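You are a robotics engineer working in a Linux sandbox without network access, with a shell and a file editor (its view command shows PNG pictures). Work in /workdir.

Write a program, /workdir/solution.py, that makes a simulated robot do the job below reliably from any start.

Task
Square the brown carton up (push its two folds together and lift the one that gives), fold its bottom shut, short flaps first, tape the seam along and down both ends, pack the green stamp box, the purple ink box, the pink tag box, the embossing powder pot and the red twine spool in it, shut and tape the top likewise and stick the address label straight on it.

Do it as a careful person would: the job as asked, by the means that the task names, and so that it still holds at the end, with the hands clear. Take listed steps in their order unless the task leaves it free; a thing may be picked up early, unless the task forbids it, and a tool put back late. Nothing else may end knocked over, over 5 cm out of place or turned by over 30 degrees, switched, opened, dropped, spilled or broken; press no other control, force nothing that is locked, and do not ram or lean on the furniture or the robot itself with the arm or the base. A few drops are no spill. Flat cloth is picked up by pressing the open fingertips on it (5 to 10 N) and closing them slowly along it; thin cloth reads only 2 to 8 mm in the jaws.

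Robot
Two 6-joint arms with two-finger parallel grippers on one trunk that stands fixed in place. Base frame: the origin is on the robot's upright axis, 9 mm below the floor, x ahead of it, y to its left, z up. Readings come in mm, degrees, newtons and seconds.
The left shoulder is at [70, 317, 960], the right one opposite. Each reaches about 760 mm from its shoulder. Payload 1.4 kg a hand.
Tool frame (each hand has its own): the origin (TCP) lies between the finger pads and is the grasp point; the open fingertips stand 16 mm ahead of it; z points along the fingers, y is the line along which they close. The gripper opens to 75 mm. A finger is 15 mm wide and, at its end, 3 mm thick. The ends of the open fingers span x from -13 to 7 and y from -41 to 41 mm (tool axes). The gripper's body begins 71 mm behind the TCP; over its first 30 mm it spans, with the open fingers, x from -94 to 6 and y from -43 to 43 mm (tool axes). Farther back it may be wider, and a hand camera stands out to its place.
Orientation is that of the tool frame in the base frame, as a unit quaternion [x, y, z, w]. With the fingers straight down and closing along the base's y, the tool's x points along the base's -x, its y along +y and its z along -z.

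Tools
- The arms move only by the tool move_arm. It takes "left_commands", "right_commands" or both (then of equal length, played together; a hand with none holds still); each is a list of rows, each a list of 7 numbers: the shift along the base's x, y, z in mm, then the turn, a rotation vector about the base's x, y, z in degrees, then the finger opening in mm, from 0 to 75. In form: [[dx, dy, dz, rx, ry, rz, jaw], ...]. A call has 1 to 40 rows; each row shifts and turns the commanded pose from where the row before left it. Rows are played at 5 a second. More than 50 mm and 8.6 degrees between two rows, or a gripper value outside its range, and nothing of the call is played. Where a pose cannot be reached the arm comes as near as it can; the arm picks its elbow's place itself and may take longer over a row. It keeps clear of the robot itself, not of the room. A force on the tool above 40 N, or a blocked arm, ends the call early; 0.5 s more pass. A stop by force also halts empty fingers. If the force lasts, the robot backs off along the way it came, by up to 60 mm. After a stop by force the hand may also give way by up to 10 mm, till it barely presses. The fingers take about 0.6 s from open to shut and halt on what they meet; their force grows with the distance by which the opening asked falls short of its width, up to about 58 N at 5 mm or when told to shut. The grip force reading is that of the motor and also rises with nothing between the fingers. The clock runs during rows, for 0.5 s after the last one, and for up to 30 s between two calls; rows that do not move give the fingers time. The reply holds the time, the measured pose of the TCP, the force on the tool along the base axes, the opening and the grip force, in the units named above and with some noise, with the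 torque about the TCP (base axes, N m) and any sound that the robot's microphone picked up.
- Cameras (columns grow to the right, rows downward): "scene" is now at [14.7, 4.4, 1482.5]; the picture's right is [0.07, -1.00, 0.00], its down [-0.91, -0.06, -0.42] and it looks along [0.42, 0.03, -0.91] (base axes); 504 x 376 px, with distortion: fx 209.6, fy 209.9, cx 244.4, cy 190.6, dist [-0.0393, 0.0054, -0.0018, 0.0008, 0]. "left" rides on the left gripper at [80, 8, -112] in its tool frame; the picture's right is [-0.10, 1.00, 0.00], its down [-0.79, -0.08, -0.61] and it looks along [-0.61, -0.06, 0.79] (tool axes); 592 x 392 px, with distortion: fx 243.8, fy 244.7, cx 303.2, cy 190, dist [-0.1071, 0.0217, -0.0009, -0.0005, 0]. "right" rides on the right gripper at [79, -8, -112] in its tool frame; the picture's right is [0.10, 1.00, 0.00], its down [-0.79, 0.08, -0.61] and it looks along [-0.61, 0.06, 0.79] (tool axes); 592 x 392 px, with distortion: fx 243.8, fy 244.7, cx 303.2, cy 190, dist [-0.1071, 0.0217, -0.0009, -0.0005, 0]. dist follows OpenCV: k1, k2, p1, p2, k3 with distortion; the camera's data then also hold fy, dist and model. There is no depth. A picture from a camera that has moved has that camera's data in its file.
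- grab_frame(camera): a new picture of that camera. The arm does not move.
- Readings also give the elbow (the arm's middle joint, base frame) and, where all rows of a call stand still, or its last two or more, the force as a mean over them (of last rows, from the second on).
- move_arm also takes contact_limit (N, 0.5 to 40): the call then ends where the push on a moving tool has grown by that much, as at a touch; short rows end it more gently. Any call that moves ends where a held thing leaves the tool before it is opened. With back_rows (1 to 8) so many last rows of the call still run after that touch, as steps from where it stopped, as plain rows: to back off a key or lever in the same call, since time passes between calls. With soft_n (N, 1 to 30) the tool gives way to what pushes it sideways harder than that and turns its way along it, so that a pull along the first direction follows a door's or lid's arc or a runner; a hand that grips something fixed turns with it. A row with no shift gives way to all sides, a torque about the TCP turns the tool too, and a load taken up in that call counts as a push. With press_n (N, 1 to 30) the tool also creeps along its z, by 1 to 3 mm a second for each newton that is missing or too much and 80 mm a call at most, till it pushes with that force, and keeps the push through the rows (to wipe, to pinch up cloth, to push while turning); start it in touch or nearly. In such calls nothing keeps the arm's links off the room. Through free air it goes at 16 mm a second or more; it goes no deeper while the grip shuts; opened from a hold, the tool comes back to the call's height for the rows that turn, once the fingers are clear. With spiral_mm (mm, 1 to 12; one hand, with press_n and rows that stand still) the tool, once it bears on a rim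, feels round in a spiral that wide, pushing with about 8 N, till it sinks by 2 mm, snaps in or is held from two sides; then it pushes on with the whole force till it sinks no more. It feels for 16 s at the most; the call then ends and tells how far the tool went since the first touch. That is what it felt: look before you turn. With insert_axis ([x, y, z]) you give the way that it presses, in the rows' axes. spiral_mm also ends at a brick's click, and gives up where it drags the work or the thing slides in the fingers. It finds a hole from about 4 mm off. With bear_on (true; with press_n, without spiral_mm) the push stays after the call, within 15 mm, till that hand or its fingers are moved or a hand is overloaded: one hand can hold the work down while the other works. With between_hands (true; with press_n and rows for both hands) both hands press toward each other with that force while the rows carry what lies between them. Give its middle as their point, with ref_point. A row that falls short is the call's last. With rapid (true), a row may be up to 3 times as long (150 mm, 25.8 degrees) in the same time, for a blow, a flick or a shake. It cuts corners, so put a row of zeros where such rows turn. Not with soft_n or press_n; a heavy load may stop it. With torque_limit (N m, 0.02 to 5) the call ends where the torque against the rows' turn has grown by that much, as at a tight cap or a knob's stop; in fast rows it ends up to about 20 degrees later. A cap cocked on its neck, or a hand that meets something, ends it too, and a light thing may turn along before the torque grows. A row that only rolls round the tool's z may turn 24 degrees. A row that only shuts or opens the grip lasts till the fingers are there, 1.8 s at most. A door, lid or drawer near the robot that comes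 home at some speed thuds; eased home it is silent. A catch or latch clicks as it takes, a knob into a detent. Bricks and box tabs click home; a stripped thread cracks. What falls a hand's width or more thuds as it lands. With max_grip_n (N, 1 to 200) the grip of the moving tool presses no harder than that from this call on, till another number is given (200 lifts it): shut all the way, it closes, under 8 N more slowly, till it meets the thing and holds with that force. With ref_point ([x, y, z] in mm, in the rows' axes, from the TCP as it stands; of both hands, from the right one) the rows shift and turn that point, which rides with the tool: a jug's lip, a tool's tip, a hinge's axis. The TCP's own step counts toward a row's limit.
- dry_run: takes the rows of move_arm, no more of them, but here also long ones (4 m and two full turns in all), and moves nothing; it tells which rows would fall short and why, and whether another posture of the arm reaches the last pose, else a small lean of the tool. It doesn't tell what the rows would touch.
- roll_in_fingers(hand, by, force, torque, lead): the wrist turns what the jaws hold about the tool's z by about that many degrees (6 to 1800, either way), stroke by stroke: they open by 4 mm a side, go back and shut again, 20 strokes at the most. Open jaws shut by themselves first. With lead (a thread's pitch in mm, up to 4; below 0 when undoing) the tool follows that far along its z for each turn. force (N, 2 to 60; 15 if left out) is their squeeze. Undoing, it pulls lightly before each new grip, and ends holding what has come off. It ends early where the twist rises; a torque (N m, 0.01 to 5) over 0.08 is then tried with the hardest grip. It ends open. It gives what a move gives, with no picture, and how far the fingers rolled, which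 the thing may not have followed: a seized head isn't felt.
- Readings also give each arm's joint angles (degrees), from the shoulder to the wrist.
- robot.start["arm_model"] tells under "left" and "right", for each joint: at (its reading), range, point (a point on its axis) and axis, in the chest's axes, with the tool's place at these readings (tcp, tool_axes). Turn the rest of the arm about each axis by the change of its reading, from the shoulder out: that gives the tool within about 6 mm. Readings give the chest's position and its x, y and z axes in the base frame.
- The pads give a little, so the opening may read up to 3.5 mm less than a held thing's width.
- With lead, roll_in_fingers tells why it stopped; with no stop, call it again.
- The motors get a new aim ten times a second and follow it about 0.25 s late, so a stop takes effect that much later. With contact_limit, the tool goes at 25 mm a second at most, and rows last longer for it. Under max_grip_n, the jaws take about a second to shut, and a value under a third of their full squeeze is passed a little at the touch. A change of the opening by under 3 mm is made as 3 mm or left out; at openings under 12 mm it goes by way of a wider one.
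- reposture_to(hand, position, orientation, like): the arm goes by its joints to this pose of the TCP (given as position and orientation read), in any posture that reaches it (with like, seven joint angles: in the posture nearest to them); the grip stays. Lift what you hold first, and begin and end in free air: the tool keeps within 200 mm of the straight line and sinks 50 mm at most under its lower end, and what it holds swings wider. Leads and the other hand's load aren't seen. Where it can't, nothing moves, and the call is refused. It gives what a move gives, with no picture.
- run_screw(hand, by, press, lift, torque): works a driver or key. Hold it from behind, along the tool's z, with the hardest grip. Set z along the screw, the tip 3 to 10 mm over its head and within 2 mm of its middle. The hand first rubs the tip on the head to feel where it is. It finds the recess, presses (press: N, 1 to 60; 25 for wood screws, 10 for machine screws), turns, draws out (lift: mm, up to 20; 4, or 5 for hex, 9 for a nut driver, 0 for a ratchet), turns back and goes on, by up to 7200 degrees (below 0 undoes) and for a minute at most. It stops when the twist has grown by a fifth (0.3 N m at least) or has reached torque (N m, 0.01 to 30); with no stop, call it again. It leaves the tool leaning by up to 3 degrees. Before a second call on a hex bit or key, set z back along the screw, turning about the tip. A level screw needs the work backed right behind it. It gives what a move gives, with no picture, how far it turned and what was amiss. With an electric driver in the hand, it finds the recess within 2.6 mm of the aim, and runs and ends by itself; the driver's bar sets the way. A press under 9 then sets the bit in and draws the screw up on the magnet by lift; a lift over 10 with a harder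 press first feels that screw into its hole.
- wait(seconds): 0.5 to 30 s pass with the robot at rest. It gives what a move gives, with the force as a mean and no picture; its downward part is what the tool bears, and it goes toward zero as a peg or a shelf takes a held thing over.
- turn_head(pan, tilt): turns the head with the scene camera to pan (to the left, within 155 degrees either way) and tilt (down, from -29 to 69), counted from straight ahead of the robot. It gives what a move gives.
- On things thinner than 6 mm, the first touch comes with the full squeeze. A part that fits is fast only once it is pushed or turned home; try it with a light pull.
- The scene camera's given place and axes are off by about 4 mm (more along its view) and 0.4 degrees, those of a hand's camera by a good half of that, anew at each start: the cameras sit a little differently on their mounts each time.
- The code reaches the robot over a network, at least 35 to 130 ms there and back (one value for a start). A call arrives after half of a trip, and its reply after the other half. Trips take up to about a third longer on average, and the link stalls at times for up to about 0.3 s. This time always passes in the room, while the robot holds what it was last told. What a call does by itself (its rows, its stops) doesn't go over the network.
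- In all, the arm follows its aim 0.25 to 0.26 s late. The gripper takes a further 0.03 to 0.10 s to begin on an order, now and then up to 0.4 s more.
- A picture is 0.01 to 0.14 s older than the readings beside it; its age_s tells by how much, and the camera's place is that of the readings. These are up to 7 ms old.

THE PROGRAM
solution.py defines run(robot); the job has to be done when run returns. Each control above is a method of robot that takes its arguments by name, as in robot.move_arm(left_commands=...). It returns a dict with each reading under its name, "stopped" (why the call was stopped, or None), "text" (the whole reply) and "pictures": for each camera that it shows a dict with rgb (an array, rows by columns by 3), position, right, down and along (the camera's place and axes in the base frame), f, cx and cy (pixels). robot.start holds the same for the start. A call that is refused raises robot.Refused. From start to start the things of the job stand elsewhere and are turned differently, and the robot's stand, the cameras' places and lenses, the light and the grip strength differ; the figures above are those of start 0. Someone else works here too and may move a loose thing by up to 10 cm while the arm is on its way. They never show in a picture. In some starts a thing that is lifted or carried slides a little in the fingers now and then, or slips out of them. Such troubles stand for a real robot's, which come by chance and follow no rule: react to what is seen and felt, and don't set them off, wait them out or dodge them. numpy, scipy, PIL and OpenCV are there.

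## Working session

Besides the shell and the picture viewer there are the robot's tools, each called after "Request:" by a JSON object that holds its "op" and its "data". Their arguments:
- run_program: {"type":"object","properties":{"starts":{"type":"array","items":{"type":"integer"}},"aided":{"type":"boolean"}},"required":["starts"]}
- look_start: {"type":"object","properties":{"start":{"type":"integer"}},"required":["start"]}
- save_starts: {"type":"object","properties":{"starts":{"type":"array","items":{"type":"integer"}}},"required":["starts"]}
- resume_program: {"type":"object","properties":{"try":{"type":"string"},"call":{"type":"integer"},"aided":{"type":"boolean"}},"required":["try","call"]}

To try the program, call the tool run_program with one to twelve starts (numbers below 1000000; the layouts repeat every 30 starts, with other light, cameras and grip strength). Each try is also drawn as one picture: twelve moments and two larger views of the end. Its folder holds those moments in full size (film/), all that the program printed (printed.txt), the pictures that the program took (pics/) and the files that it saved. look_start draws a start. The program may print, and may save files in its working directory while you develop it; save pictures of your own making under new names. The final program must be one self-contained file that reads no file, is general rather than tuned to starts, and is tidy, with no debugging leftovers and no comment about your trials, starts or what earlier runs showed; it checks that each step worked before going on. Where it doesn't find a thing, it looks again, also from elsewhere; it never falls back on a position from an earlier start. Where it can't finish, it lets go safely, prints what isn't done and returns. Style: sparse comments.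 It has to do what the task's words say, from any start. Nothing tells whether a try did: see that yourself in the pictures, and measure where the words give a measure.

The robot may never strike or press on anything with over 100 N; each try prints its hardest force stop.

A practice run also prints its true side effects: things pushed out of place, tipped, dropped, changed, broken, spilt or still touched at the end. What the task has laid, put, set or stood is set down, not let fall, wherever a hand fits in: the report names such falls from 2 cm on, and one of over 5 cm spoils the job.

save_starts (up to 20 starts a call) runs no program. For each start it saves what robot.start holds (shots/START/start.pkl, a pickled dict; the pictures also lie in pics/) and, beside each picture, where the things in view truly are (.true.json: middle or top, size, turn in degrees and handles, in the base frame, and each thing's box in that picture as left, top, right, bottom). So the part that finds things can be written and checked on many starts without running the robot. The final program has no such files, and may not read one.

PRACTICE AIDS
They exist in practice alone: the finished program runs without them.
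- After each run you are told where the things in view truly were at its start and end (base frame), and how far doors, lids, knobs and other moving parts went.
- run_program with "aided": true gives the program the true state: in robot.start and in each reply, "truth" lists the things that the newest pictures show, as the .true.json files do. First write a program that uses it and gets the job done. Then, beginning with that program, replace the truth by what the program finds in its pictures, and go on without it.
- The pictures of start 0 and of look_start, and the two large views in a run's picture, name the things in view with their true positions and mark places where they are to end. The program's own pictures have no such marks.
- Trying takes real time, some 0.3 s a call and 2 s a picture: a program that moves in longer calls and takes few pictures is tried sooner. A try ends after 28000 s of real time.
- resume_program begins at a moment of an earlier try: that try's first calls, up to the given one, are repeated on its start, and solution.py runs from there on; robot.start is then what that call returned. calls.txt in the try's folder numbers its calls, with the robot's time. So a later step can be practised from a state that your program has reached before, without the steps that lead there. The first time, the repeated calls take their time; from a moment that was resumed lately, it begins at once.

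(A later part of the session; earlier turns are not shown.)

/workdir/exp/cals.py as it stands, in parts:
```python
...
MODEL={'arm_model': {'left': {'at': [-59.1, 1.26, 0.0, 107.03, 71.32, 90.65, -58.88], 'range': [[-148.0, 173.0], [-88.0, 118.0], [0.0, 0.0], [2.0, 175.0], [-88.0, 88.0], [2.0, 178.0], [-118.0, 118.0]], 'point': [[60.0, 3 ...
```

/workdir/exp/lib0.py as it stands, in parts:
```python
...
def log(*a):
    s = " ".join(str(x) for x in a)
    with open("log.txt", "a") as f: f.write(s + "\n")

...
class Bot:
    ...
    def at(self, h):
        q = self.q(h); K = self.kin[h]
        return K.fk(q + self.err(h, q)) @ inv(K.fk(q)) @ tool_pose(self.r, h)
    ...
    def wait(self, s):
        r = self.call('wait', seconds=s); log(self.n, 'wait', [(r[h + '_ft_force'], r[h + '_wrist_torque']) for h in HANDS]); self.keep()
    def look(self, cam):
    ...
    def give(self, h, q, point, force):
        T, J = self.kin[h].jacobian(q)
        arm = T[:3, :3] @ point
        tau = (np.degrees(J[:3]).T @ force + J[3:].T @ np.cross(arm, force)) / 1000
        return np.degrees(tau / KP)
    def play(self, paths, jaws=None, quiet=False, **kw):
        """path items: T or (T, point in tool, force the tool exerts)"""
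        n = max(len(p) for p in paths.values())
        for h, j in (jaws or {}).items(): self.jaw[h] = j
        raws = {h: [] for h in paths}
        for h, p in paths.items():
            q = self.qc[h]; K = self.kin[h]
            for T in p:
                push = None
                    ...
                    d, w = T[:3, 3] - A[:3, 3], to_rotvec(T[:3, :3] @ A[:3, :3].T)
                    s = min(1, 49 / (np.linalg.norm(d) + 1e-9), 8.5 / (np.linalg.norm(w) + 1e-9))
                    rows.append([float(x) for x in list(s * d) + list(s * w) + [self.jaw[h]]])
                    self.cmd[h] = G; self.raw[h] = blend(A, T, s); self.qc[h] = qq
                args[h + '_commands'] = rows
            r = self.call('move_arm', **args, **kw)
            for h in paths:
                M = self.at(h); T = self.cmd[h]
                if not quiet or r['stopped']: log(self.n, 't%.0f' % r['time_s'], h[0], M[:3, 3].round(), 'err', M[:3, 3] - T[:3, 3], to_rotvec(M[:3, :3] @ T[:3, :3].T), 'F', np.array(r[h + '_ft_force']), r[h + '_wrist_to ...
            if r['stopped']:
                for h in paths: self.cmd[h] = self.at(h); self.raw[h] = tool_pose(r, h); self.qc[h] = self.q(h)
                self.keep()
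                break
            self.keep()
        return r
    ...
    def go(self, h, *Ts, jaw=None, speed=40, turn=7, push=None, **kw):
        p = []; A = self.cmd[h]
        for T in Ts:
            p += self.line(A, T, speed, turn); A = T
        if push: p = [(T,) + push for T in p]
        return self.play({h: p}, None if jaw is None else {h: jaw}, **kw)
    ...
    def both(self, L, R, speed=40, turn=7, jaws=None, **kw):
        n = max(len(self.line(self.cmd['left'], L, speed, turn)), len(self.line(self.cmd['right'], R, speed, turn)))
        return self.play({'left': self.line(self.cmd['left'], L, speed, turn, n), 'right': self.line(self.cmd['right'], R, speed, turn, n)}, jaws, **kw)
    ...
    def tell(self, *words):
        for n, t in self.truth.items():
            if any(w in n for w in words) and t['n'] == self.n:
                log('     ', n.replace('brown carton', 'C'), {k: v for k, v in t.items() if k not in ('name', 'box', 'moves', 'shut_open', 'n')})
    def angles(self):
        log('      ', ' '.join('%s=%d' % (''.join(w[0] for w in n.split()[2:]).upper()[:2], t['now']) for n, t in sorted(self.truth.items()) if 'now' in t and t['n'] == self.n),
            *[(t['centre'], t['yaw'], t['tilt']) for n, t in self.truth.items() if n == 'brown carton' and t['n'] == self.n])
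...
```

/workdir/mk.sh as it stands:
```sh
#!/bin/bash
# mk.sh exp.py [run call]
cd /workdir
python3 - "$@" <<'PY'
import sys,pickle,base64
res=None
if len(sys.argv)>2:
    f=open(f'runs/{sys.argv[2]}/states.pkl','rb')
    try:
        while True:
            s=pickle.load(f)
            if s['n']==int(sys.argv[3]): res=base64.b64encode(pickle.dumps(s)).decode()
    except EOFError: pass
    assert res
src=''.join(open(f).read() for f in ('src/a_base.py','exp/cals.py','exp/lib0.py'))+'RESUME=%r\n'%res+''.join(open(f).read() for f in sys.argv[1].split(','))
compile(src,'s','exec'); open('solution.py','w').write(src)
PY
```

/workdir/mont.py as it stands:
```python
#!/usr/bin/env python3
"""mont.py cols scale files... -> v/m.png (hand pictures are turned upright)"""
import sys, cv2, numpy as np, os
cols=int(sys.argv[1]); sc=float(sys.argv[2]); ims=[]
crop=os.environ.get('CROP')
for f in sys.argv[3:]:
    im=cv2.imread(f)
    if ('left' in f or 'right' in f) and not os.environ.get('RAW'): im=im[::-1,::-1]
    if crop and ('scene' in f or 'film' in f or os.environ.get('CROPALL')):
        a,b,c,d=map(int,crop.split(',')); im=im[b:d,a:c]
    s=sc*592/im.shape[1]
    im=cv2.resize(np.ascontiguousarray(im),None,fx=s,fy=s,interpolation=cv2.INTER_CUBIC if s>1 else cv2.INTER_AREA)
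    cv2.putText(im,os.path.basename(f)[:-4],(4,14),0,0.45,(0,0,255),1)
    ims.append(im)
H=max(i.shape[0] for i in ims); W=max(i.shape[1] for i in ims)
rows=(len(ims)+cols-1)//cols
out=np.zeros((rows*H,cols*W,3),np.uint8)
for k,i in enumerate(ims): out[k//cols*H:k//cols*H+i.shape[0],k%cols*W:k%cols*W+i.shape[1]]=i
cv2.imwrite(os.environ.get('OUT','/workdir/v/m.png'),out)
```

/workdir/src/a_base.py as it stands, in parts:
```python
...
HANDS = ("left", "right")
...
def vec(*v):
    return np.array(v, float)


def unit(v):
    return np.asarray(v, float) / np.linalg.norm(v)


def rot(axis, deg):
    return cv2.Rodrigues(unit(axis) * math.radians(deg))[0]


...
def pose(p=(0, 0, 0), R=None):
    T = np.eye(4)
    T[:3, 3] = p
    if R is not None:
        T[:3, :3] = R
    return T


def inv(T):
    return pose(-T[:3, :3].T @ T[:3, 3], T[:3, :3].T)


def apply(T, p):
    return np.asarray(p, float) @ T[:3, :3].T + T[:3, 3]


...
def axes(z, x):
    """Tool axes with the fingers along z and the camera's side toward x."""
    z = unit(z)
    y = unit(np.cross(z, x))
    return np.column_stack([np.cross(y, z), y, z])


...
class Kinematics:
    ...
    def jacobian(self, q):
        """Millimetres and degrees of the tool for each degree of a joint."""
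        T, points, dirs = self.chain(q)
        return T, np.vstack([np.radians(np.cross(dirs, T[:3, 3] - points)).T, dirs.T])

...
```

View /workdir/v/m.png

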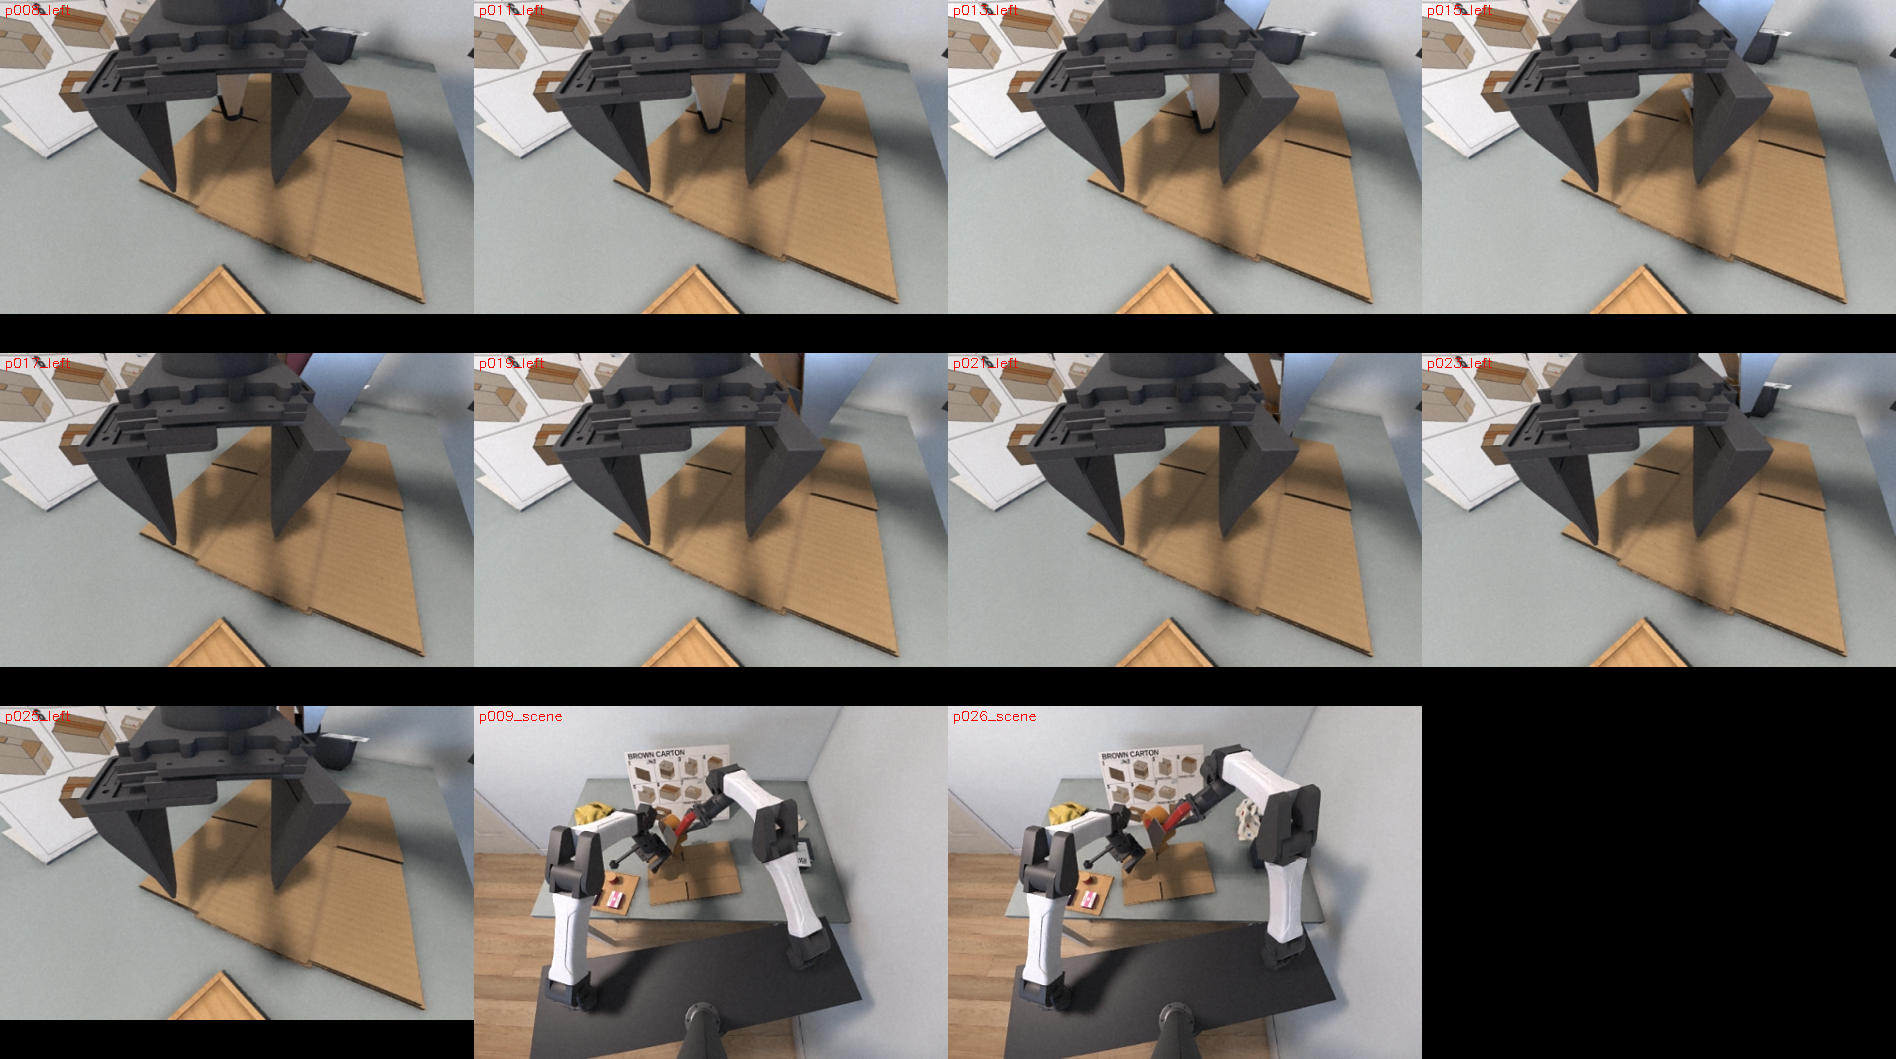

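```bash
cd /workdir; cat > exp/gun.py <<'EOF'
ROLLER = vec(234.5, -32.5, 0)
def gun_at(p, az, phi):
    R = rot(Z, az) @ rot(Y, phi) @ rot(X, 90)
    return pose(np.array(p) - R @ ROLLER, R)
EOF
cat > exp/e5.py <<'EOF'
def run(robot):
    b = Bot(robot, 9)
    H = pose((24, 0, -4), rot(Y, -35) @ axes(-Z, -X))
    tip = apply(inv(H), ROLLER)
    az = -1; d = rot(Z, az) @ X
    p0 = vec(475, 62, 752 + 4)
    def gun(s, up, phi, f=0, speed=8):
        b.go('right', gun_at(p0 - s * d + up * Z, az, phi) @ H, speed=speed, turn=4, push=(tip, -f * Z))
        log('      roller', apply(b.at('right'), tip) - p0)
    b.go('left', pose((450, 130, 880), rot(Z, -80) @ rot(Y, 8) @ axes(-Z, -X)), jaw=0)
    b.go('left', pose((450, 190, 890), rot(Z, -80) @ rot(Y, 10) @ axes(-Z, -X)), jaw=75)
    gun(0, 15, 45, speed=25); b.look('left'); b.tell('gun', 'tape')
    gun(0, 0, 45, 12); b.look('left'); b.tell('tape'); b.angles()
    for s in (30, 70):
        gun(s, 0, 45, 12); b.look('left'); b.tell('tape'); b.angles()
    gun(90, 20, 45); b.look('left'); b.tell('tape'); b.angles()
    gun(90, 60, 45); b.look('left'); b.look('scene'); b.tell('tape'); b.angles()
    gun(0, 15, 90, speed=25)
    gun(0, 0, 90, 14); b.look('left'); b.tell('tape'); b.angles()
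    gun(70, 0, 90, 14); b.look('left'); b.tell('tape'); b.angles()
    gun(90, 60, 90); b.look('left'); b.look('scene'); b.tell('tape'); b.angles()
EOF
./mk.sh exp/gun.py,exp/e5.py 007_start9 26 && python3 fake.py 9
```

```text
UNREACHABLE right [349.2  68.2 942.8] [ 41.6  15.6 138.9 -43.6  68.8 118. ] 0.8150293799465295 1.0668092100069302
UNREACHABLE right [349.2  68.2 927.8] [ 41.6  18.8 139.7 -47.6  68.8 118. ] 0.814400516562783 1.0659861477101245
UNREACHABLE right [326.8  58.6 937.1] [ 42.   13.2 143.5 -44.7  66.9 118. ] 0.4791426565248624 0.6273260020848273
UNREACHABLE right [298.   51.  944.5] [ 43.7   7.1 148.1 -42.6  66.7 118. ] 0.7652651477821293 1.0022291800585112
UNREACHABLE right [285.9  46.6 965.5] [ 44.2   0.2 148.3 -35.4  66.2 118. ] 0.7556008553229865 0.9897270429090188
UNREACHABLE right [287.7  45.1 999.8] [ 43.6  -6.  143.9 -24.4  65.2 118. ] 0.4099491732324246 0.5369857491628698
UNREACHABLE right [500.   52.8 988.4] [ 24.6  41.   73.2  31.4  39.7 118. ] 4.1766236127264795 5.471258919926341
UNREACHABLE right [493.7  42.3 981.6] [ 23.5  40.2  76.1  30.6  38.3 118. ] 0.49716681125999235 0.6513299100550795
UNREACHABLE right [435.1  39.9 983.8] [ 26.1  27.9  96.2  20.2  39.4 118. ] 2.3863423592606257 3.1273271335530817
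UNREACHABLE right [ 419.    37.4 1033. ] [ 26.6  21.7  93.9  28.3  39.4 118. ] 2.2598143607007475 2.9618413850570056
```

Request:
{"op": "resume_program", "data": {"try": "007_start9", "call": 26, "aided": true}}

```text
start 9: the program ran to its end; ended at 31 s after 13 calls; force stops 0; side effects: tape gun is still touched; picture: runs/008_start9/film.png
truly, at the start (base frame, mm): brown carton middle [471.0, 29.0, 742.0], turned -91.0 degrees; green stamp box middle [448.0, 426.0, 762.0], turned -21.0 degrees; brown carton inside top [426.0, 30.0, 819.0], turned -91.0 degrees; purple ink box middle [417.0, 344.0, 760.0], turned -21.0 degrees; pink tag box middle [385.0, 259.0, 758.0], turned -21.0 degrees; embossing powder pot middle [510.0, 358.0, 766.0], turned -21.0 degrees; red twine spool middle [476.0, 269.0, 767.0], turned -21.0 degrees; address label middle [432.0, -468.0, 816.0], turned -102.0 degrees; red tape gun middle [393.0, -287.0, 770.0], turned -11.0 degrees; label feeder middle [458.0, -474.0, 778.0], turned -102.0 degrees; brown carton right bottom flap middle [382.0, -150.0, 745.0], turned to -0.0 degrees (shut 90.0, open 0.0); brown carton back bottom flap middle [379.0, -119.0, 752.0], turned to 0.0 degrees (shut 90.0, open 0.0); order goods board middle [449.0, 327.0, 746.0], turned -21.0 degrees; brown carton back wall middle [468.0, -121.0, 752.0], turned to 178.0 degrees (shut 90.0, open 0.0); brown carton back top flap middle [556.0, -123.0, 752.0], turned to 0.0 degrees (shut 90.0, open 0.0)
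truly, at the end (base frame, mm): brown carton middle [471.0, 29.0, 742.0], turned -91.0 degrees; brown carton inside top [426.0, 30.0, 819.0], turned -91.0 degrees; purple ink box middle [417.0, 344.0, 760.0], turned -21.0 degrees; pink tag box middle [385.0, 259.0, 758.0], turned -21.0 degrees; embossing powder pot middle [510.0, 358.0, 766.0], turned -21.0 degrees; red twine spool middle [476.0, 269.0, 767.0], turned -21.0 degrees; red tape gun middle [467.0, -50.0, 1017.0], turned 31.0 degrees; brown carton left wall middle [471.0, 59.0, 749.0], turned to 2.0 degrees (shut 90.0, open 0.0); order goods board middle [449.0, 327.0, 746.0], turned -21.0 degrees; brown carton left bottom flap middle [386.0, 60.0, 749.0], turned to 0.0 degrees (shut 90.0, open 0.0); brown carton left top flap middle [556.0, 57.0, 749.0], turned to 0.4 degrees (shut 90.0, open 0.0); brown carton front bottom flap middle [382.0, 30.0, 742.0], turned to 0.0 degrees (shut 90.0, open 0.0); brown carton back wall middle [468.0, -121.0, 752.0], turned to 178.0 degrees (shut 90.0, open 0.0); brown carton back bottom flap middle [379.0, -119.0, 752.0], turned to 0.0 degrees (shut 90.0, open 0.0); brown carton back top flap middle [556.0, -123.0, 751.0], turned to 0.5 degrees (shut 90.0, open 0.0); yellow t-shirt middle [841.0, 374.0, 763.0], its own corners (two of the hem, then the upper outer ends) [[805.0, 333.0, 742.0], [787.0, 398.0, 742.0], [822.0, 427.0, 742.0], [892.0, 284.0, 742.0]], the middle of its top edge [839.0, 404.0, 771.0], 29% lying open
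truly, parts that move: brown carton right bottom flap turns from 90 (shut) to 0 (open) degrees: -0 at the start, -0 to -0 on the way, -0 at the end; brown carton back bottom flap turns from 90 (shut) to 0 (open) degrees: 0 at the start, 0 to 0 on the way, 0 at the end; brown carton back wall turns from 90 (shut) to 0 (open) degrees: 178 at the start, 178 to 178 on the way, 178 at the end; brown carton back top flap turns from 90 (shut) to 0 (open) degrees: 0 at the start, 0 to 0.5 on the way, 0.5 at the end; brown carton front bottom flap turns from 90 (shut) to 0 (open) degrees: 0 at the start, 0 to 0 on the way, 0 at the end; brown carton left wall turns from 90 (shut) to 0 (open) degrees: 2 at the start, 2 to 2 on the way, 2 at the end; brown carton left top flap turns from 90 (shut) to 0 (open) degrees: 0 at the start, 0 to 0.4 on the way, 0.4 at the end; brown carton left bottom flap turns from 90 (shut) to 0 (open) degrees: 0 at the start, 0 to 0 on the way, 0 at the end
UNREACHABLE right [349.2  68.2 942.8] [ 41.6  15.6 138.9 -43.6  68.8 118. ] 0.8150293799465295 1.0668092100069302
UNREACHABLE right [349.2  68.2 927.8] [ 41.6  18.8 139.7 -47.6  68.8 118. ] 0.814400516562783 1.0659861477101245
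UNREACHABLE right [326.8  58.6 937.1] [ 42.   13.2 143.5 -44.7  66.9 118. ] 0.4791426565248624 0.6273260020848273
UNREACHABLE right [298.   51.  944.5] [ 43.7   7.1 148.1 -42.6  66.7 118. ] 0.7652651477821293 1.0022291800585112
UNREACHABLE right [285.9  46.6 965.5] [ 44.2   0.2 148.3 -35.4  66.2 118. ] 0.7556008553229865 0.9897270429090188
UNREACHABLE right [287.7  45.1 999.8] [ 43.6  -6.  143.9 -24.4  65.2 118. ] 0.4099491732324246 0.5369857491628698
UNREACHABLE right [500.   52.8 988.4] [ 24.6  41.   73.2  31.4  39.7 118. ] 4.1766236127264795 5.471258919926341
UNREACHABLE right [493.7  42.3 981.6] [ 23.5  40.2  76.1  30.6  38.3 118. ] 0.49716681125999235 0.6513299100550795
UNREACHABLE right [435.1  39.9 983.8] [ 26.1  27.9  96.2  20.2  39.4 118. ] 2.3863423592606257 3.1273271335530817
UNREACHABLE right [ 419.    37.4 1033. ] [ 26.6  21.7  93.9  28.3  39.4 118. ] 2.2598143607007475 2.9618413850570056
```

```bash
cd /workdir; cat >> exp/gun.py <<'EOF'
TIP = vec(0, 0, 16)
DOWN = axes(-Z, -X)
def tip_at(p, R):
    return pose(np.array(p, float) - R @ TIP, R)
def see(b, cam='scene'):
    b.look(cam); b.angles()
def carton(b):
    t = b.truth['brown carton']
    return pose(t['centre'], rot(Z, t['yaw']))
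EOF
cat > exp/e6.py <<'EOF'
def run(robot):
    b = Bot(robot, 9)
    zt = 741 - 3
    b.both(tip_at((460, -20, 850), rot(Y, -15) @ DOWN), pose((330, -330, 950), DOWN))
    b.go('left', tip_at((460, -20, 752), rot(Y, -15) @ DOWN), speed=15); see(b)
    b.go('left', tip_at((460, -20, 751), rot(Y, -15) @ DOWN), push=(TIP, -6 * Z)); see(b, 'left')
    b.go('left', tip_at((510, -5, 751), rot(Y, -15) @ DOWN), speed=8, push=(TIP, -6 * Z)); see(b, 'left')
    b.go('left', tip_at((510, -5, 800), rot(Y, -15) @ DOWN), tip_at((480, 150, 850), rot(Y, -15) @ DOWN)); see(b, 'left'); see(b)
    C = carton(b); C[2, 3] = zt
    def L(u, z, lean): return tip_at(apply(C, (u, 0, z)), rot(X, -lean) @ rot(Y, -10) @ DOWN)
    def R(u, z, lean): return tip_at(apply(C, (u, 0, z)), rot(X, lean) @ rot(Y, -10) @ DOWN)
    b.both(L(-122, 60, 20), R(275, 90, 30), jaws={'left': 0, 'right': 0})
    b.both(L(-122, 0, 20), R(275, 0, 30), speed=12); see(b, 'left'); see(b, 'right')
    b.both(L(-100, 0, 20), R(245, 0, 30), speed=5); see(b, 'left'); see(b, 'right')
    b.mem['C'] = C
    for a0, a1 in [(0, 15), (15, 40), (40, 65), (65, 90)]:
        A = np.linspace(a0, a1, 7)[1:]
        b.play({'left': [L(-100, 0, 20 + a / 6) for a in A], 'right': [R(105 + 140 * math.cos(math.radians(a)) + a / 15, 138 * math.sin(math.radians(a)), 30 + a / 10) for a in A]})
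        see(b, 'left'); see(b, 'right')
    see(b)
    b.both(L(-125, 10, 35), R(150, 140, 39), speed=8); see(b)
    b.wait(3); see(b)
EOF
./mk.sh exp/gun.py,exp/e6.py && python3 fake.py 9
```

```text
(no output)
```

Request:
{"op": "run_program", "data": {"starts": [9], "aided": true}}

```text
start 9: the program ran to its end; ended at 30 s after 34 calls; force stops 0; side effects: carton is still touched; carton right is still touched; carton left is still touched; picture: runs/009_start9/film.png
truly, at the start (base frame, mm): brown carton middle [471.0, 29.0, 742.0], turned -91.0 degrees; green stamp box middle [448.0, 426.0, 762.0], turned -21.0 degrees; brown carton inside top [426.0, 30.0, 819.0], turned -91.0 degrees; purple ink box middle [417.0, 344.0, 760.0], turned -21.0 degrees; pink tag box middle [385.0, 259.0, 758.0], turned -21.0 degrees; embossing powder pot middle [510.0, 358.0, 766.0], turned -21.0 degrees; red twine spool middle [476.0, 269.0, 767.0], turned -21.0 degrees; address label middle [432.0, -468.0, 816.0], turned -102.0 degrees; red tape gun middle [393.0, -287.0, 770.0], turned -11.0 degrees; label feeder middle [458.0, -474.0, 778.0], turned -102.0 degrees; brown carton right bottom flap middle [382.0, -150.0, 745.0], turned to -0.0 degrees (shut 90.0, open 0.0); brown carton back bottom flap middle [379.0, -119.0, 752.0], turned to 0.0 degrees (shut 90.0, open 0.0); order goods board middle [449.0, 327.0, 746.0], turned -21.0 degrees; brown carton back wall middle [468.0, -121.0, 752.0], turned to 178.0 degrees (shut 90.0, open 0.0); brown carton back top flap middle [556.0, -123.0, 752.0], turned to 0.0 degrees (shut 90.0, open 0.0)
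truly, at the end (base frame, mm): brown carton middle [503.0, 89.0, 782.0], turned -90.0 degrees; green stamp box middle [439.0, 445.0, 762.0], turned -18.0 degrees; brown carton inside top [458.0, 118.0, 853.0], turned -90.0 degrees; purple ink box middle [411.0, 362.0, 760.0], turned -18.0 degrees; pink tag box middle [382.0, 277.0, 758.0], turned -18.0 degrees; embossing powder pot middle [503.0, 379.0, 766.0], turned -19.0 degrees; red twine spool middle [473.0, 289.0, 767.0], turned -19.0 degrees; address label middle [432.0, -468.0, 816.0], turned -102.0 degrees; brown carton left wall middle [503.0, 119.0, 777.0], turned to 2.0 degrees (shut 90.0, open 0.0); brown carton right wall middle [504.0, -77.0, 853.0], turned to 2.0 degrees (shut 90.0, open 0.0); brown carton left top flap middle [588.0, 120.0, 777.0], turned to 0.0 degrees (shut 90.0, open 0.0); brown carton back wall middle [504.0, -46.0, 848.0], turned to 178.0 degrees (shut 90.0, open 0.0); brown carton left bottom flap middle [418.0, 118.0, 777.0], turned to 0.0 degrees (shut 90.0, open 0.0); brown carton right bottom flap middle [419.0, -77.0, 853.0], turned to -0.0 degrees (shut 90.0, open 0.0); brown carton front top flap middle [592.0, 89.0, 782.0], turned to 0.0 degrees (shut 90.0, open 0.0); brown carton back top flap middle [593.0, -46.0, 848.0], turned to 0.0 degrees (shut 90.0, open 0.0)
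truly, parts that move: brown carton right bottom flap turns from 90 (shut) to 0 (open) degrees: -0 at the start, -0 to -0 on the way, -0 at the end; brown carton back bottom flap turns from 90 (shut) to 0 (open) degrees: 0 at the start, 0 to 0 on the way, 0 at the end; brown carton back wall turns from 90 (shut) to 0 (open) degrees: 178 at the start, 178 to 178 on the way, 178 at the end; brown carton back top flap turns from 90 (shut) to 0 (open) degrees: 0 at the start, 0 to 0 on the way, 0 at the end; brown carton left wall turns from 90 (shut) to 0 (open) degrees: 2 at the start, 2 to 2 on the way, 2 at the end; brown carton front bottom flap turns from 90 (shut) to 0 (open) degrees: 0 at the start, 0 to 0 on the way, 0 at the end; brown carton left bottom flap turns from 90 (shut) to 0 (open) degrees: 0 at the start, 0 to 0 on the way, 0 at the end; brown carton left top flap turns from 90 (shut) to 0 (open) degrees: 0 at the start, 0 to 0 on the way, 0 at the end
```

```bash
cd /workdir; R=$(ls -d runs/* | tail -1); grep -v "look" $R/log.txt | sed 's/\] \[[-0-9., ]*\] w.*q \[.*\]/]/' | cut -c1-190; ./mont.py 4 0.8 $(ls $R/p*.png | tail -n +5)
```

```text
1 t4 l [455. -18. 867.] err [-0.4  2.4  1.8] [-0.1  0.1  0.1] F [-10.6   9.3  -2.5] 
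1 t4 r [ 328. -332.  951.] err [-1.8 -2.1  1.4] [0.  0.1 0.1] F [ 4.3 -1.8  0.1] 
2 t6 l [457. -19. 773.] err [1.2 1.  5.2] [-0.2  0.2  0.1] F [ 6.6 -4.2  0.4] 
       BB=0 BT=0 BW=178 FB=0 LB=0 LT=0 LW=2 RB=0 ([471.0, 29.0, 742.0], -91.0, 0)
4 t7 l [455. -17. 768.] err [-0.6  3.4  1.3] [-0.2  0.4  0.2] F [-6.7  6.1  7. ] 
       BB=0 BT=0 BW=178 FB=0 FT=0 LB=0 LT=0 LW=2 RB=0 ([471.0, 29.0, 742.0], -91.0, 0)
6 t9 l [486. -11. 766.] err [-19.9  -5.8  -0.3] [-0.8  4.3 -1.1] F [-13.    5.9   6.9] 
       BB=0 BT=0 BW=178 FB=0 FT=0 LB=0 LT=0 LW=2 RB=0 ([498.0, 33.0, 742.0], -93.0, 0)
8 t11 l [478. 151. 864.] err [ 2.1  0.8 -1.7] [ 0.2 -0.1  0.4] F [ 4.2 -2.3 -1.6] 
       FB=0 FT=0 LB=0 LT=0 LW=2 ([499.0, 33.0, 742.0], -92.0, 0)
       FB=0 FT=0 LB=0 LT=0 LW=2 ([499.0, 33.0, 742.0], -92.0, 0)
11 t13 l [501. 160. 815.] err [ 0.2 -0.1  2.2] [0.5 0.2 0. ] F [-7.9  0.3  0.1] 
11 t13 r [ 485. -251.  843.] err [-2.1 -0.9  1.1] [-0.3 -0.1 -0. ] F [-5.8  0.1  1. ] 
12 t15 l [501. 160. 755.] err [ 0.8 -0.   2.6] [ 0.4 -0.1 -0. ] F [-3.1  0.3  1.5] 
12 t15 r [ 491. -251.  757.] err [ 3.9 -1.5  5. ] [-0.4 -0.7 -0.1] F [-2.  -0.3  2.2] 
       BT=0 BW=178 FB=0 LB=0 LT=0 LW=2 RB=0 ([499.0, 33.0, 742.0], -92.0, 0)
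       BB=0 BT=0 BW=178 FB=0 LB=0 LT=0 LW=2 ([499.0, 33.0, 742.0], -92.0, 0)
15 t17 l [501. 144. 755.] err [0.8 6.1 2.3] [ 0.5 -0.2  0.2] F [-3.9  2.1  2.4] 
15 t17 r [ 489. -229.  754.] err [ 1.7 -9.2  2. ] [-0.6 -0.  -0.5] F [ 3.2 -3.   0.1] 
       BB=0 BT=0 BW=178 FB=0 LB=0 LT=0 LW=2 ([497.0, 42.0, 743.0], -92.0, 0)
       BB=0 BT=0 BW=178 FB=0 LB=0 LT=0 LW=2 ([497.0, 42.0, 743.0], -92.0, 0)
18 t19 l [501. 145. 755.] err [1.2 6.2 2.5] [0.9 0.1 0.4] F [0.9 1.1 3. ] 
18 t19 r [ 487. -228.  780.] err [ -0.6 -11.2  -7.3] [-2.   0.2 -0.7] F [-8.4 -0.2  1.5] 
       BB=0 BT=0 BW=178 FB=0 LB=0 LT=0 LW=2 ([497.0, 43.0, 750.0], -92.0, 4)
       BT=0 BW=178 LB=0 LT=0 LW=2 RB=0 RW=2 ([497.0, 43.0, 750.0], -92.0, 4)
21 t21 l [502. 148. 755.] err [1.8 8.4 2.9] [1.5 0.1 0.6] F [-1.8  2.2  2.1] 
21 t21 r [ 492. -215.  832.] err [  3.5 -24.7  -8.2] [-4.  -0.3 -1.7] F [ 4.  -4.6  1.1] 
       BT=0 BW=178 LB=0 LT=0 LW=2 RB=0 RW=2 ([499.0, 48.0, 765.0], -92.0, 12)
       BT=0 BW=178 LB=0 LT=0 LW=2 RB=0 RW=2 ([499.0, 48.0, 765.0], -92.0, 12)
24 t23 l [503. 158. 754.] err [ 3.  17.   2.6] [ 2.6 -0.1  1.3] F [-2.4  5.2  3.4] 
24 t23 r [ 504. -193.  868.] err [ 13.7 -47.9  -7.7] [-7.4 -2.1 -3.9] F [ -0.8 -11.5   2.7] 
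       BT=0 BW=178 FB=0 LB=0 LT=0 LW=2 RB=0 RW=2 ([503.0, 60.0, 776.0], -90.0, 18)
       BT=0 BW=178 FB=0 LB=0 LT=0 LW=2 RB=0 RW=2 ([503.0, 60.0, 776.0], -90.0, 18)
27 t24 l [504. 169. 754.] err [ 4.6 26.6  3.2] [3.9 0.3 2.5] F [0.5 8.6 4.7] 
27 t24 r [ 538. -165.  893.] err [ 45.8 -77.1   5. ] [-10.1  -8.3  -8.3] F [  3.3 -17.5   7.4] 
       BT=0 BW=178 FT=0 LB=0 LT=0 LW=2 RB=0 RW=2 ([515.0, 73.0, 783.0], -84.0, 23)
       BT=0 BW=178 FT=0 LB=0 LT=0 LW=2 RB=0 RW=2 ([515.0, 73.0, 783.0], -84.0, 23)
       BT=0 BW=178 FT=0 LB=0 LT=0 LW=2 RB=0 RW=2 ([515.0, 73.0, 783.0], -84.0, 23)
31 t26 l [504. 186. 755.] err [ 3.6 18.9 -6.3] [ 3.2 -0.4  1.4] F [ 1.5  5.  -1.3] 
31 t26 r [ 507. -159.  889.] err [ 15.9 -32.2  -1.1] [-5.4 -3.  -3.2] F [ 8.6 -5.5  2.1] 
       BT=0 BW=178 FT=0 LB=0 LT=0 LW=2 RB=0 RW=2 ([503.0, 89.0, 782.0], -90.0, 22)
33 wait [([1.2, 3.6, -0.4], [0.04, -0.03, -0.01]), ([1.4, -5.8, 2.3], [-0.23, -0.1, -0.08])]
       BT=0 BW=178 FT=0 LB=0 LT=0 LW=2 RB=0 RW=2 ([503.0, 89.0, 782.0], -90.0, 22)
```

View /workdir/v/m.png

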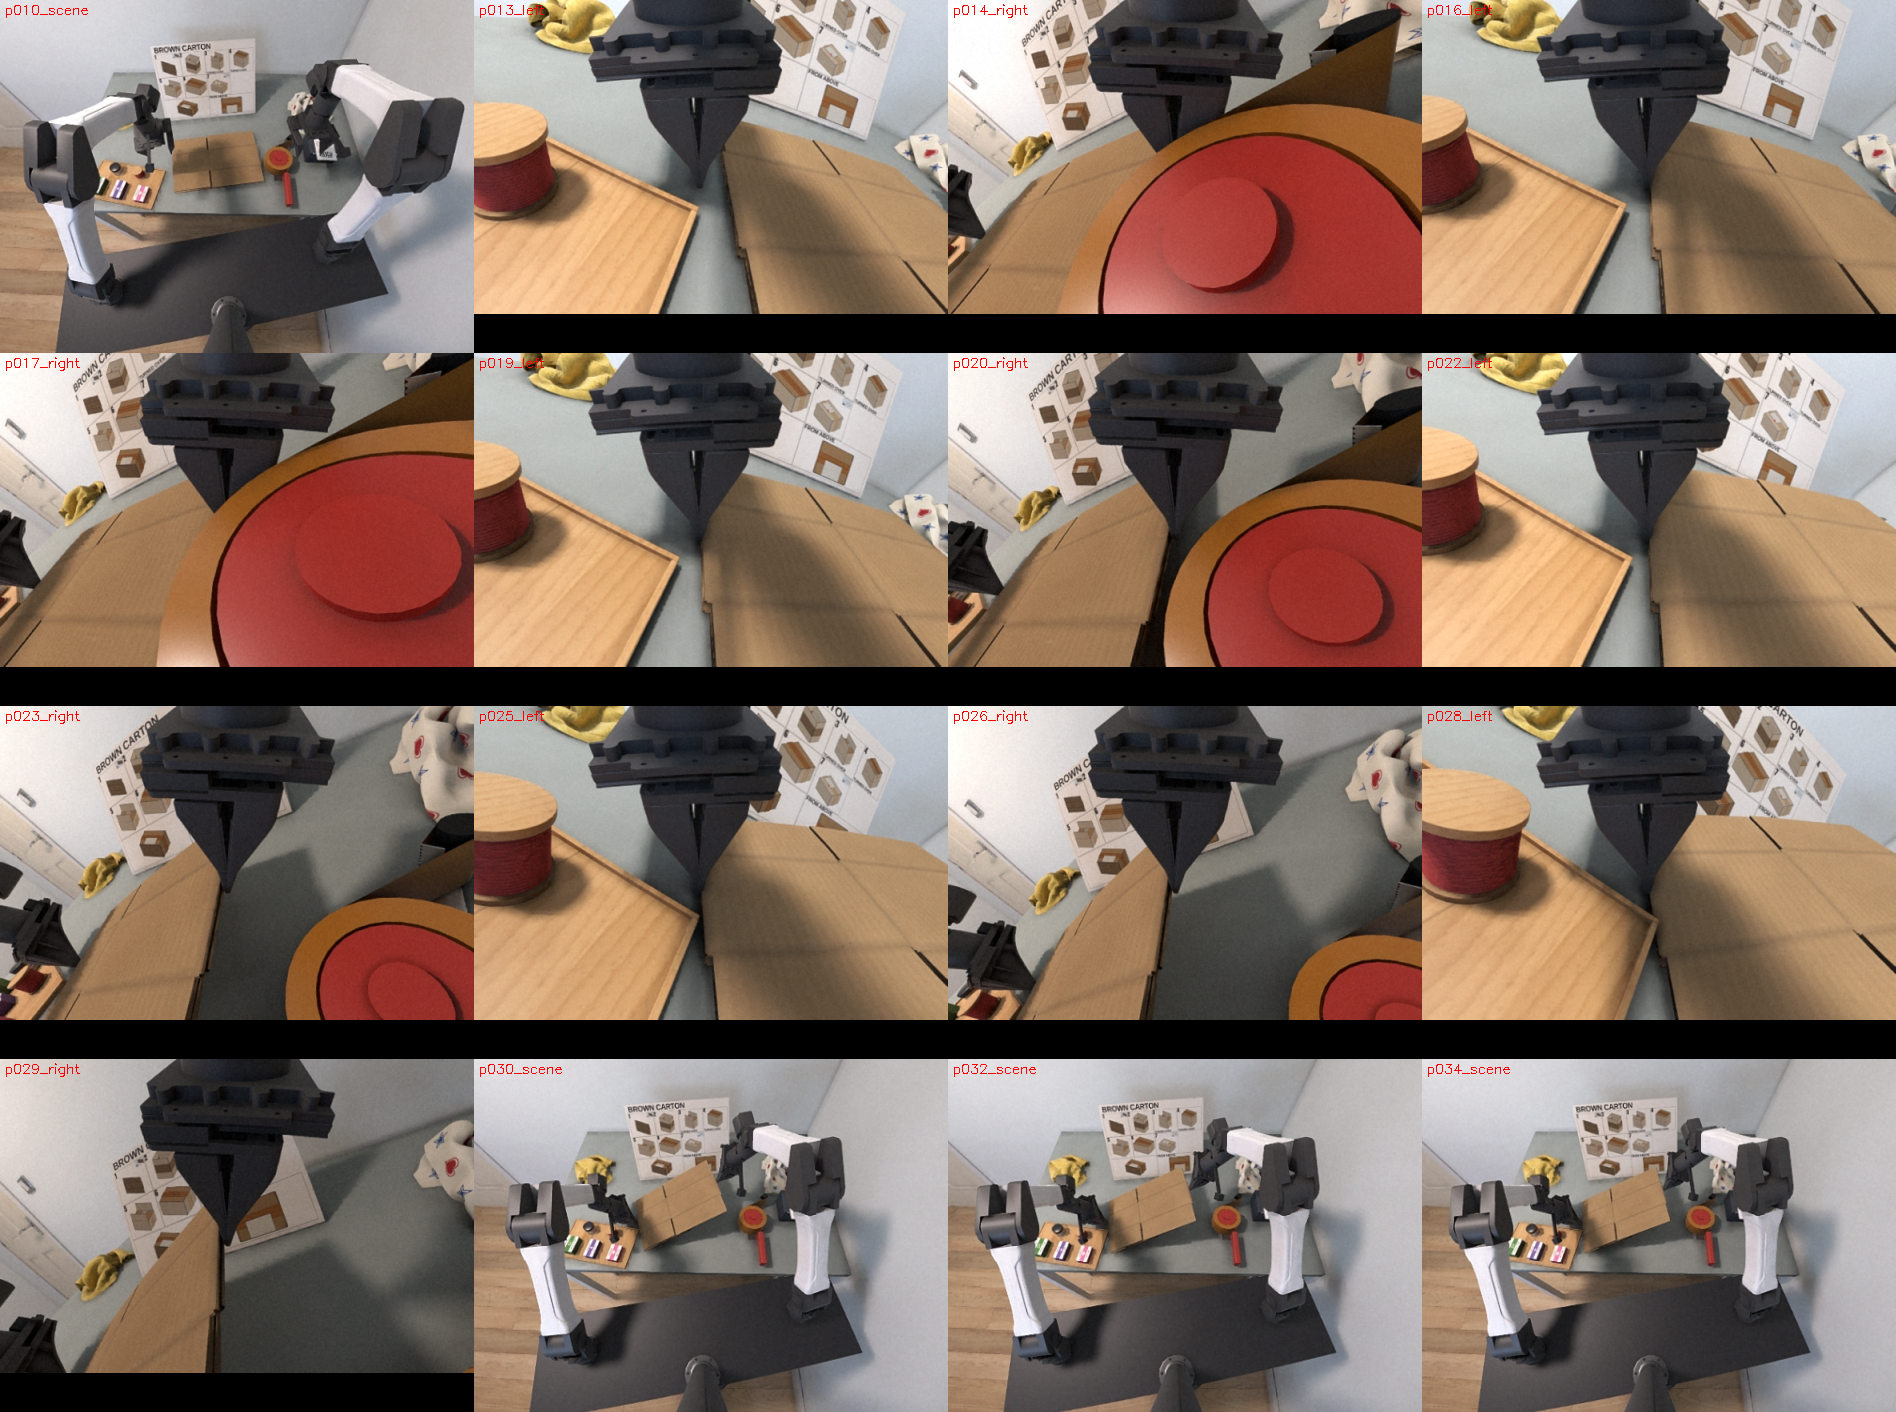

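```bash
cd /workdir; cat > exp/kp.py <<'EOF'
exec(open('/workdir/src/a_base.py').read()); exec(open('/workdir/exp/cals.py').read())
import pickle,glob
np.set_printoptions(precision=2,suppress=True,linewidth=200)
D=[];seen=set()
for fn in sorted(glob.glob('/workdir/runs/*/states.pkl')):
    f=open(fn,'rb')
    while True:
        try: s=pickle.load(f)
        except EOFError: break
        for h in HANDS:
            K=Kinematics(MODEL,h); r=s['r']; q=np.array(r[h+'_joint angles'])[K.USED]
            if tuple(q) in seen: continue
            seen.add(tuple(q))
            T,J=K.jacobian(q)
            tau=-(np.degrees(J[:3]).T@r[h+'_ft_force']/1000+J[3:].T@r[h+'_wrist_torque'])
            D.append((s['qc'][h]-q,tau))
D=np.array(D)
for j in range(6):
    x=D[:,0,j];y=D[:,1,j];o=np.argsort(x)
    k=np.linspace(0,len(x)-1,14).astype(int); k=np.unique(np.r_[0,1,2,3,k,len(x)-1-np.arange(4)])
    print('j%d'%(j+1),' '.join('%.1f:%.2f'%(x[i],y[i]) for i in o[k]))
EOF
python3 exp/kp.py
```

```text
j1 -0.8:-1.42 -0.4:0.08 -0.3:2.78 -0.3:0.09 -0.2:0.05 -0.1:0.81 0.1:0.64 0.1:-0.28 0.1:0.39 0.2:0.52 0.3:0.38 0.5:0.33 0.6:0.07 1.3:1.74 2.1:3.95 2.6:3.98 2.6:2.93 3.9:5.03 6.7:8.97
j2 -1.6:-2.03 -1.4:-1.81 -1.3:-3.07 -1.2:-1.87 -0.5:-0.77 -0.4:-1.69 -0.2:-0.46 -0.0:0.68 0.0:-1.04 0.2:0.76 0.3:0.05 0.4:0.13 0.6:-2.38 0.7:0.80 1.0:1.15 1.1:2.06 2.0:3.48 2.4:0.98 2.7:1.89
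j3 -2.2:-1.71 -2.2:-2.09 -2.1:-1.94 -1.4:-1.99 -0.8:-1.66 -0.6:-3.89 -0.1:-0.92 -0.0:0.18 0.1:0.27 0.3:-0.79 0.4:-0.77 0.5:1.28 0.5:-0.50 0.6:2.60 0.7:-2.49 0.7:0.03 0.9:-1.85 1.0:1.48 1.1:2.51
j4 -4.0:-0.94 -3.9:-0.76 -2.9:0.09 -2.0:-3.25 -1.2:0.20 -0.9:-1.79 -0.5:0.77 -0.4:-0.89 -0.3:-0.38 -0.1:0.70 -0.1:1.16 0.1:-0.84 0.2:-1.77 0.7:-0.64 0.8:-1.91 0.9:-0.69 1.0:-0.11 1.1:1.62 1.7:0.64
j5 -11.2:-2.20 -7.3:-1.34 -5.6:-0.88 -5.5:-1.29 -4.4:-0.87 -4.3:-0.98 -3.2:-0.61 -0.9:-0.00 -0.5:-0.03 -0.4:0.02 -0.3:-0.19 0.1:-0.17 0.2:0.11 0.3:-0.16 1.2:0.32 1.4:0.39 1.4:-0.04 1.5:0.29 2.9:0.55
j6 -0.6:0.11 -0.6:0.22 -0.6:0.20 -0.4:-0.25 -0.3:-0.20 -0.3:-0.10 -0.2:0.07 0.1:-0.08 0.2:0.48 0.3:0.07 0.4:0.11 0.5:0.01 0.7:-0.30 0.9:0.21 1.5:0.07 1.5:0.22 1.6:0.14 2.5:0.46 3.5:0.53
```

```bash
cd /workdir; python3 - <<'EOF'
s=open('exp/lib0.py').read()
s=s.replace("""'F', np.array(r[h + '_ft_force']), r[h + '_wrist_torque'], 'w', r[h + '_width'], 'q', self.q(h).round(), r['stopped'] or '')""","""'F', np.array(r[h + '_ft_force']).round(), 'push', self.felt(h), 'w', r[h + '_width'], r['stopped'] or '')""")
s=s.replace("""    def play(self""","""    def felt(self, h):
        q = self.q(h); d = self.qc[h] - q; pt = vec(0, 0, 16)
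        if self.load[h]: d = d - self.give(h, q, self.load[h][0], self.load[h][1] * Z); pt = self.mem.get('tip', pt)
        A = np.array([self.give(h, q, pt, e) for e in np.eye(3)]).T
        return np.linalg.lstsq(A, d, rcond=None)[0]
    def play(self""")
s=s.replace("""    s = " ".join(str(x) for x in a)
""","""    s = " ".join(" ".join(str(x).split()) if isinstance(x, np.ndarray) else str(x) for x in a).replace('[ ', '[').replace('. ', ' ').replace('.]', ']')
""")
open('exp/lib0.py','w').write(s)
EOF
cat > exp/e7.py <<'EOF'
def run(robot):
    b = Bot(robot, 9)
    C = carton(b); C[2, 3] = 738
    def L(u, z, lean): return tip_at(apply(C, (u, 0, z)), rot(X, -lean) @ rot(Y, -10) @ DOWN)
    def R(u, z, lean): return tip_at(apply(C, (u, 0, z)), rot(X, lean) @ rot(Y, -10) @ DOWN)
    l, r = L(-97, 0, 25), R(262, 25, 30)
    d = unit(apply(r, TIP) - apply(l, TIP)); f0 = 3
    for f1 in (10, 15, 20, 24, 28, 32, 35):
        b.play({'left': [(l, TIP, f * d - 2 * Z) for f in np.linspace(f0, f1, 4)], 'right': [(r, TIP, -f * d) for f in np.linspace(f0, f1, 4)]}); f0 = f1
        see(b, 'left')
        if b.truth['brown carton left wall']['now'] > 20: break
    see(b); see(b, 'right')
EOF
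./mk.sh exp/gun.py,exp/e7.py 009_start9 17 && python3 fake.py 9
cat > last.sh <<'EOF'
#!/bin/bash
# last.sh cols scale [tail n]
cd /workdir; R=$(ls -d runs/* | tail -1); echo $R; grep -v "look" $R/log.txt | cut -c1-190
[ -n "$1" ] && ./mont.py $1 $2 $(ls $R/p*.png | tail -n ${3:-100}); true
EOF
chmod +x last.sh
```

```text
(no output)
```

Request:
{"op": "resume_program", "data": {"try": "009_start9", "call": 17, "aided": true}}

```text
start 9: the program ran to its end; ended at 28 s after 16 calls; force stops 0; side effects: carton left is still touched; picture: runs/010_start9/film.png
truly, at the start (base frame, mm): brown carton middle [471.0, 29.0, 742.0], turned -91.0 degrees; green stamp box middle [448.0, 426.0, 762.0], turned -21.0 degrees; brown carton inside top [426.0, 30.0, 819.0], turned -91.0 degrees; purple ink box middle [417.0, 344.0, 760.0], turned -21.0 degrees; pink tag box middle [385.0, 259.0, 758.0], turned -21.0 degrees; embossing powder pot middle [510.0, 358.0, 766.0], turned -21.0 degrees; red twine spool middle [476.0, 269.0, 767.0], turned -21.0 degrees; address label middle [432.0, -468.0, 816.0], turned -102.0 degrees; red tape gun middle [393.0, -287.0, 770.0], turned -11.0 degrees; label feeder middle [458.0, -474.0, 778.0], turned -102.0 degrees; brown carton right bottom flap middle [382.0, -150.0, 745.0], turned to -0.0 degrees (shut 90.0, open 0.0); brown carton back bottom flap middle [379.0, -119.0, 752.0], turned to 0.0 degrees (shut 90.0, open 0.0); order goods board middle [449.0, 327.0, 746.0], turned -21.0 degrees; brown carton back wall middle [468.0, -121.0, 752.0], turned to 178.0 degrees (shut 90.0, open 0.0); brown carton back top flap middle [556.0, -123.0, 752.0], turned to 0.0 degrees (shut 90.0, open 0.0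)
truly, at the end (base frame, mm): brown carton middle [496.0, 34.0, 743.0], turned -91.0 degrees; green stamp box middle [448.0, 426.0, 762.0], turned -21.0 degrees; brown carton inside top [451.0, 35.0, 820.0], turned -91.0 degrees; purple ink box middle [417.0, 344.0, 760.0], turned -21.0 degrees; pink tag box middle [385.0, 259.0, 758.0], turned -21.0 degrees; embossing powder pot middle [510.0, 358.0, 766.0], turned -21.0 degrees; red twine spool middle [476.0, 269.0, 767.0], turned -21.0 degrees; address label middle [432.0, -468.0, 816.0], turned -102.0 degrees; brown carton right wall middle [492.0, -146.0, 745.0], turned to 2.0 degrees (shut 90.0, open 0.0); brown carton left wall middle [496.0, 65.0, 749.0], turned to 2.0 degrees (shut 90.0, open 0.0); brown carton back wall middle [493.0, -115.0, 751.0], turned to 178.0 degrees (shut 90.0, open 0.0); brown carton right top flap middle [577.0, -147.0, 745.0], turned to 0.3 degrees (shut 90.0, open 0.0); brown carton left top flap middle [581.0, 63.0, 749.0], turned to 0.0 degrees (shut 90.0, open 0.0); red tape gun middle [393.0, -287.0, 770.0], turned -11.0 degrees; brown carton left bottom flap middle [411.0, 66.0, 749.0], turned to 0.1 degrees (shut 90.0, open 0.0); brown carton back top flap middle [582.0, -117.0, 751.0], turned to 0.0 degrees (shut 90.0, open 0.0)
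truly, parts that move: brown carton right bottom flap turns from 90 (shut) to 0 (open) degrees: -0 at the start, -0 to -0 on the way, -0 at the end; brown carton back bottom flap turns from 90 (shut) to 0 (open) degrees: 0 at the start, 0 to 0.2 on the way, 0.2 at the end; brown carton back wall turns from 90 (shut) to 0 (open) degrees: 178 at the start, 178 to 178 on the way, 178 at the end; brown carton back top flap turns from 90 (shut) to 0 (open) degrees: 0 at the start, 0 to 0 on the way, 0 at the end; brown carton left wall turns from 90 (shut) to 0 (open) degrees: 2 at the start, 2 to 2 on the way, 2 at the end; brown carton front bottom flap turns from 90 (shut) to 0 (open) degrees: 0 at the start, 0 to 0.2 on the way, 0.1 at the end; brown carton left bottom flap turns from 90 (shut) to 0 (open) degrees: 0 at the start, 0 to 0.1 on the way, 0.1 at the end; brown carton left top flap turns from 90 (shut) to 0 (open) degrees: 0 at the start, 0 to 0 on the way, 0 at the end
```

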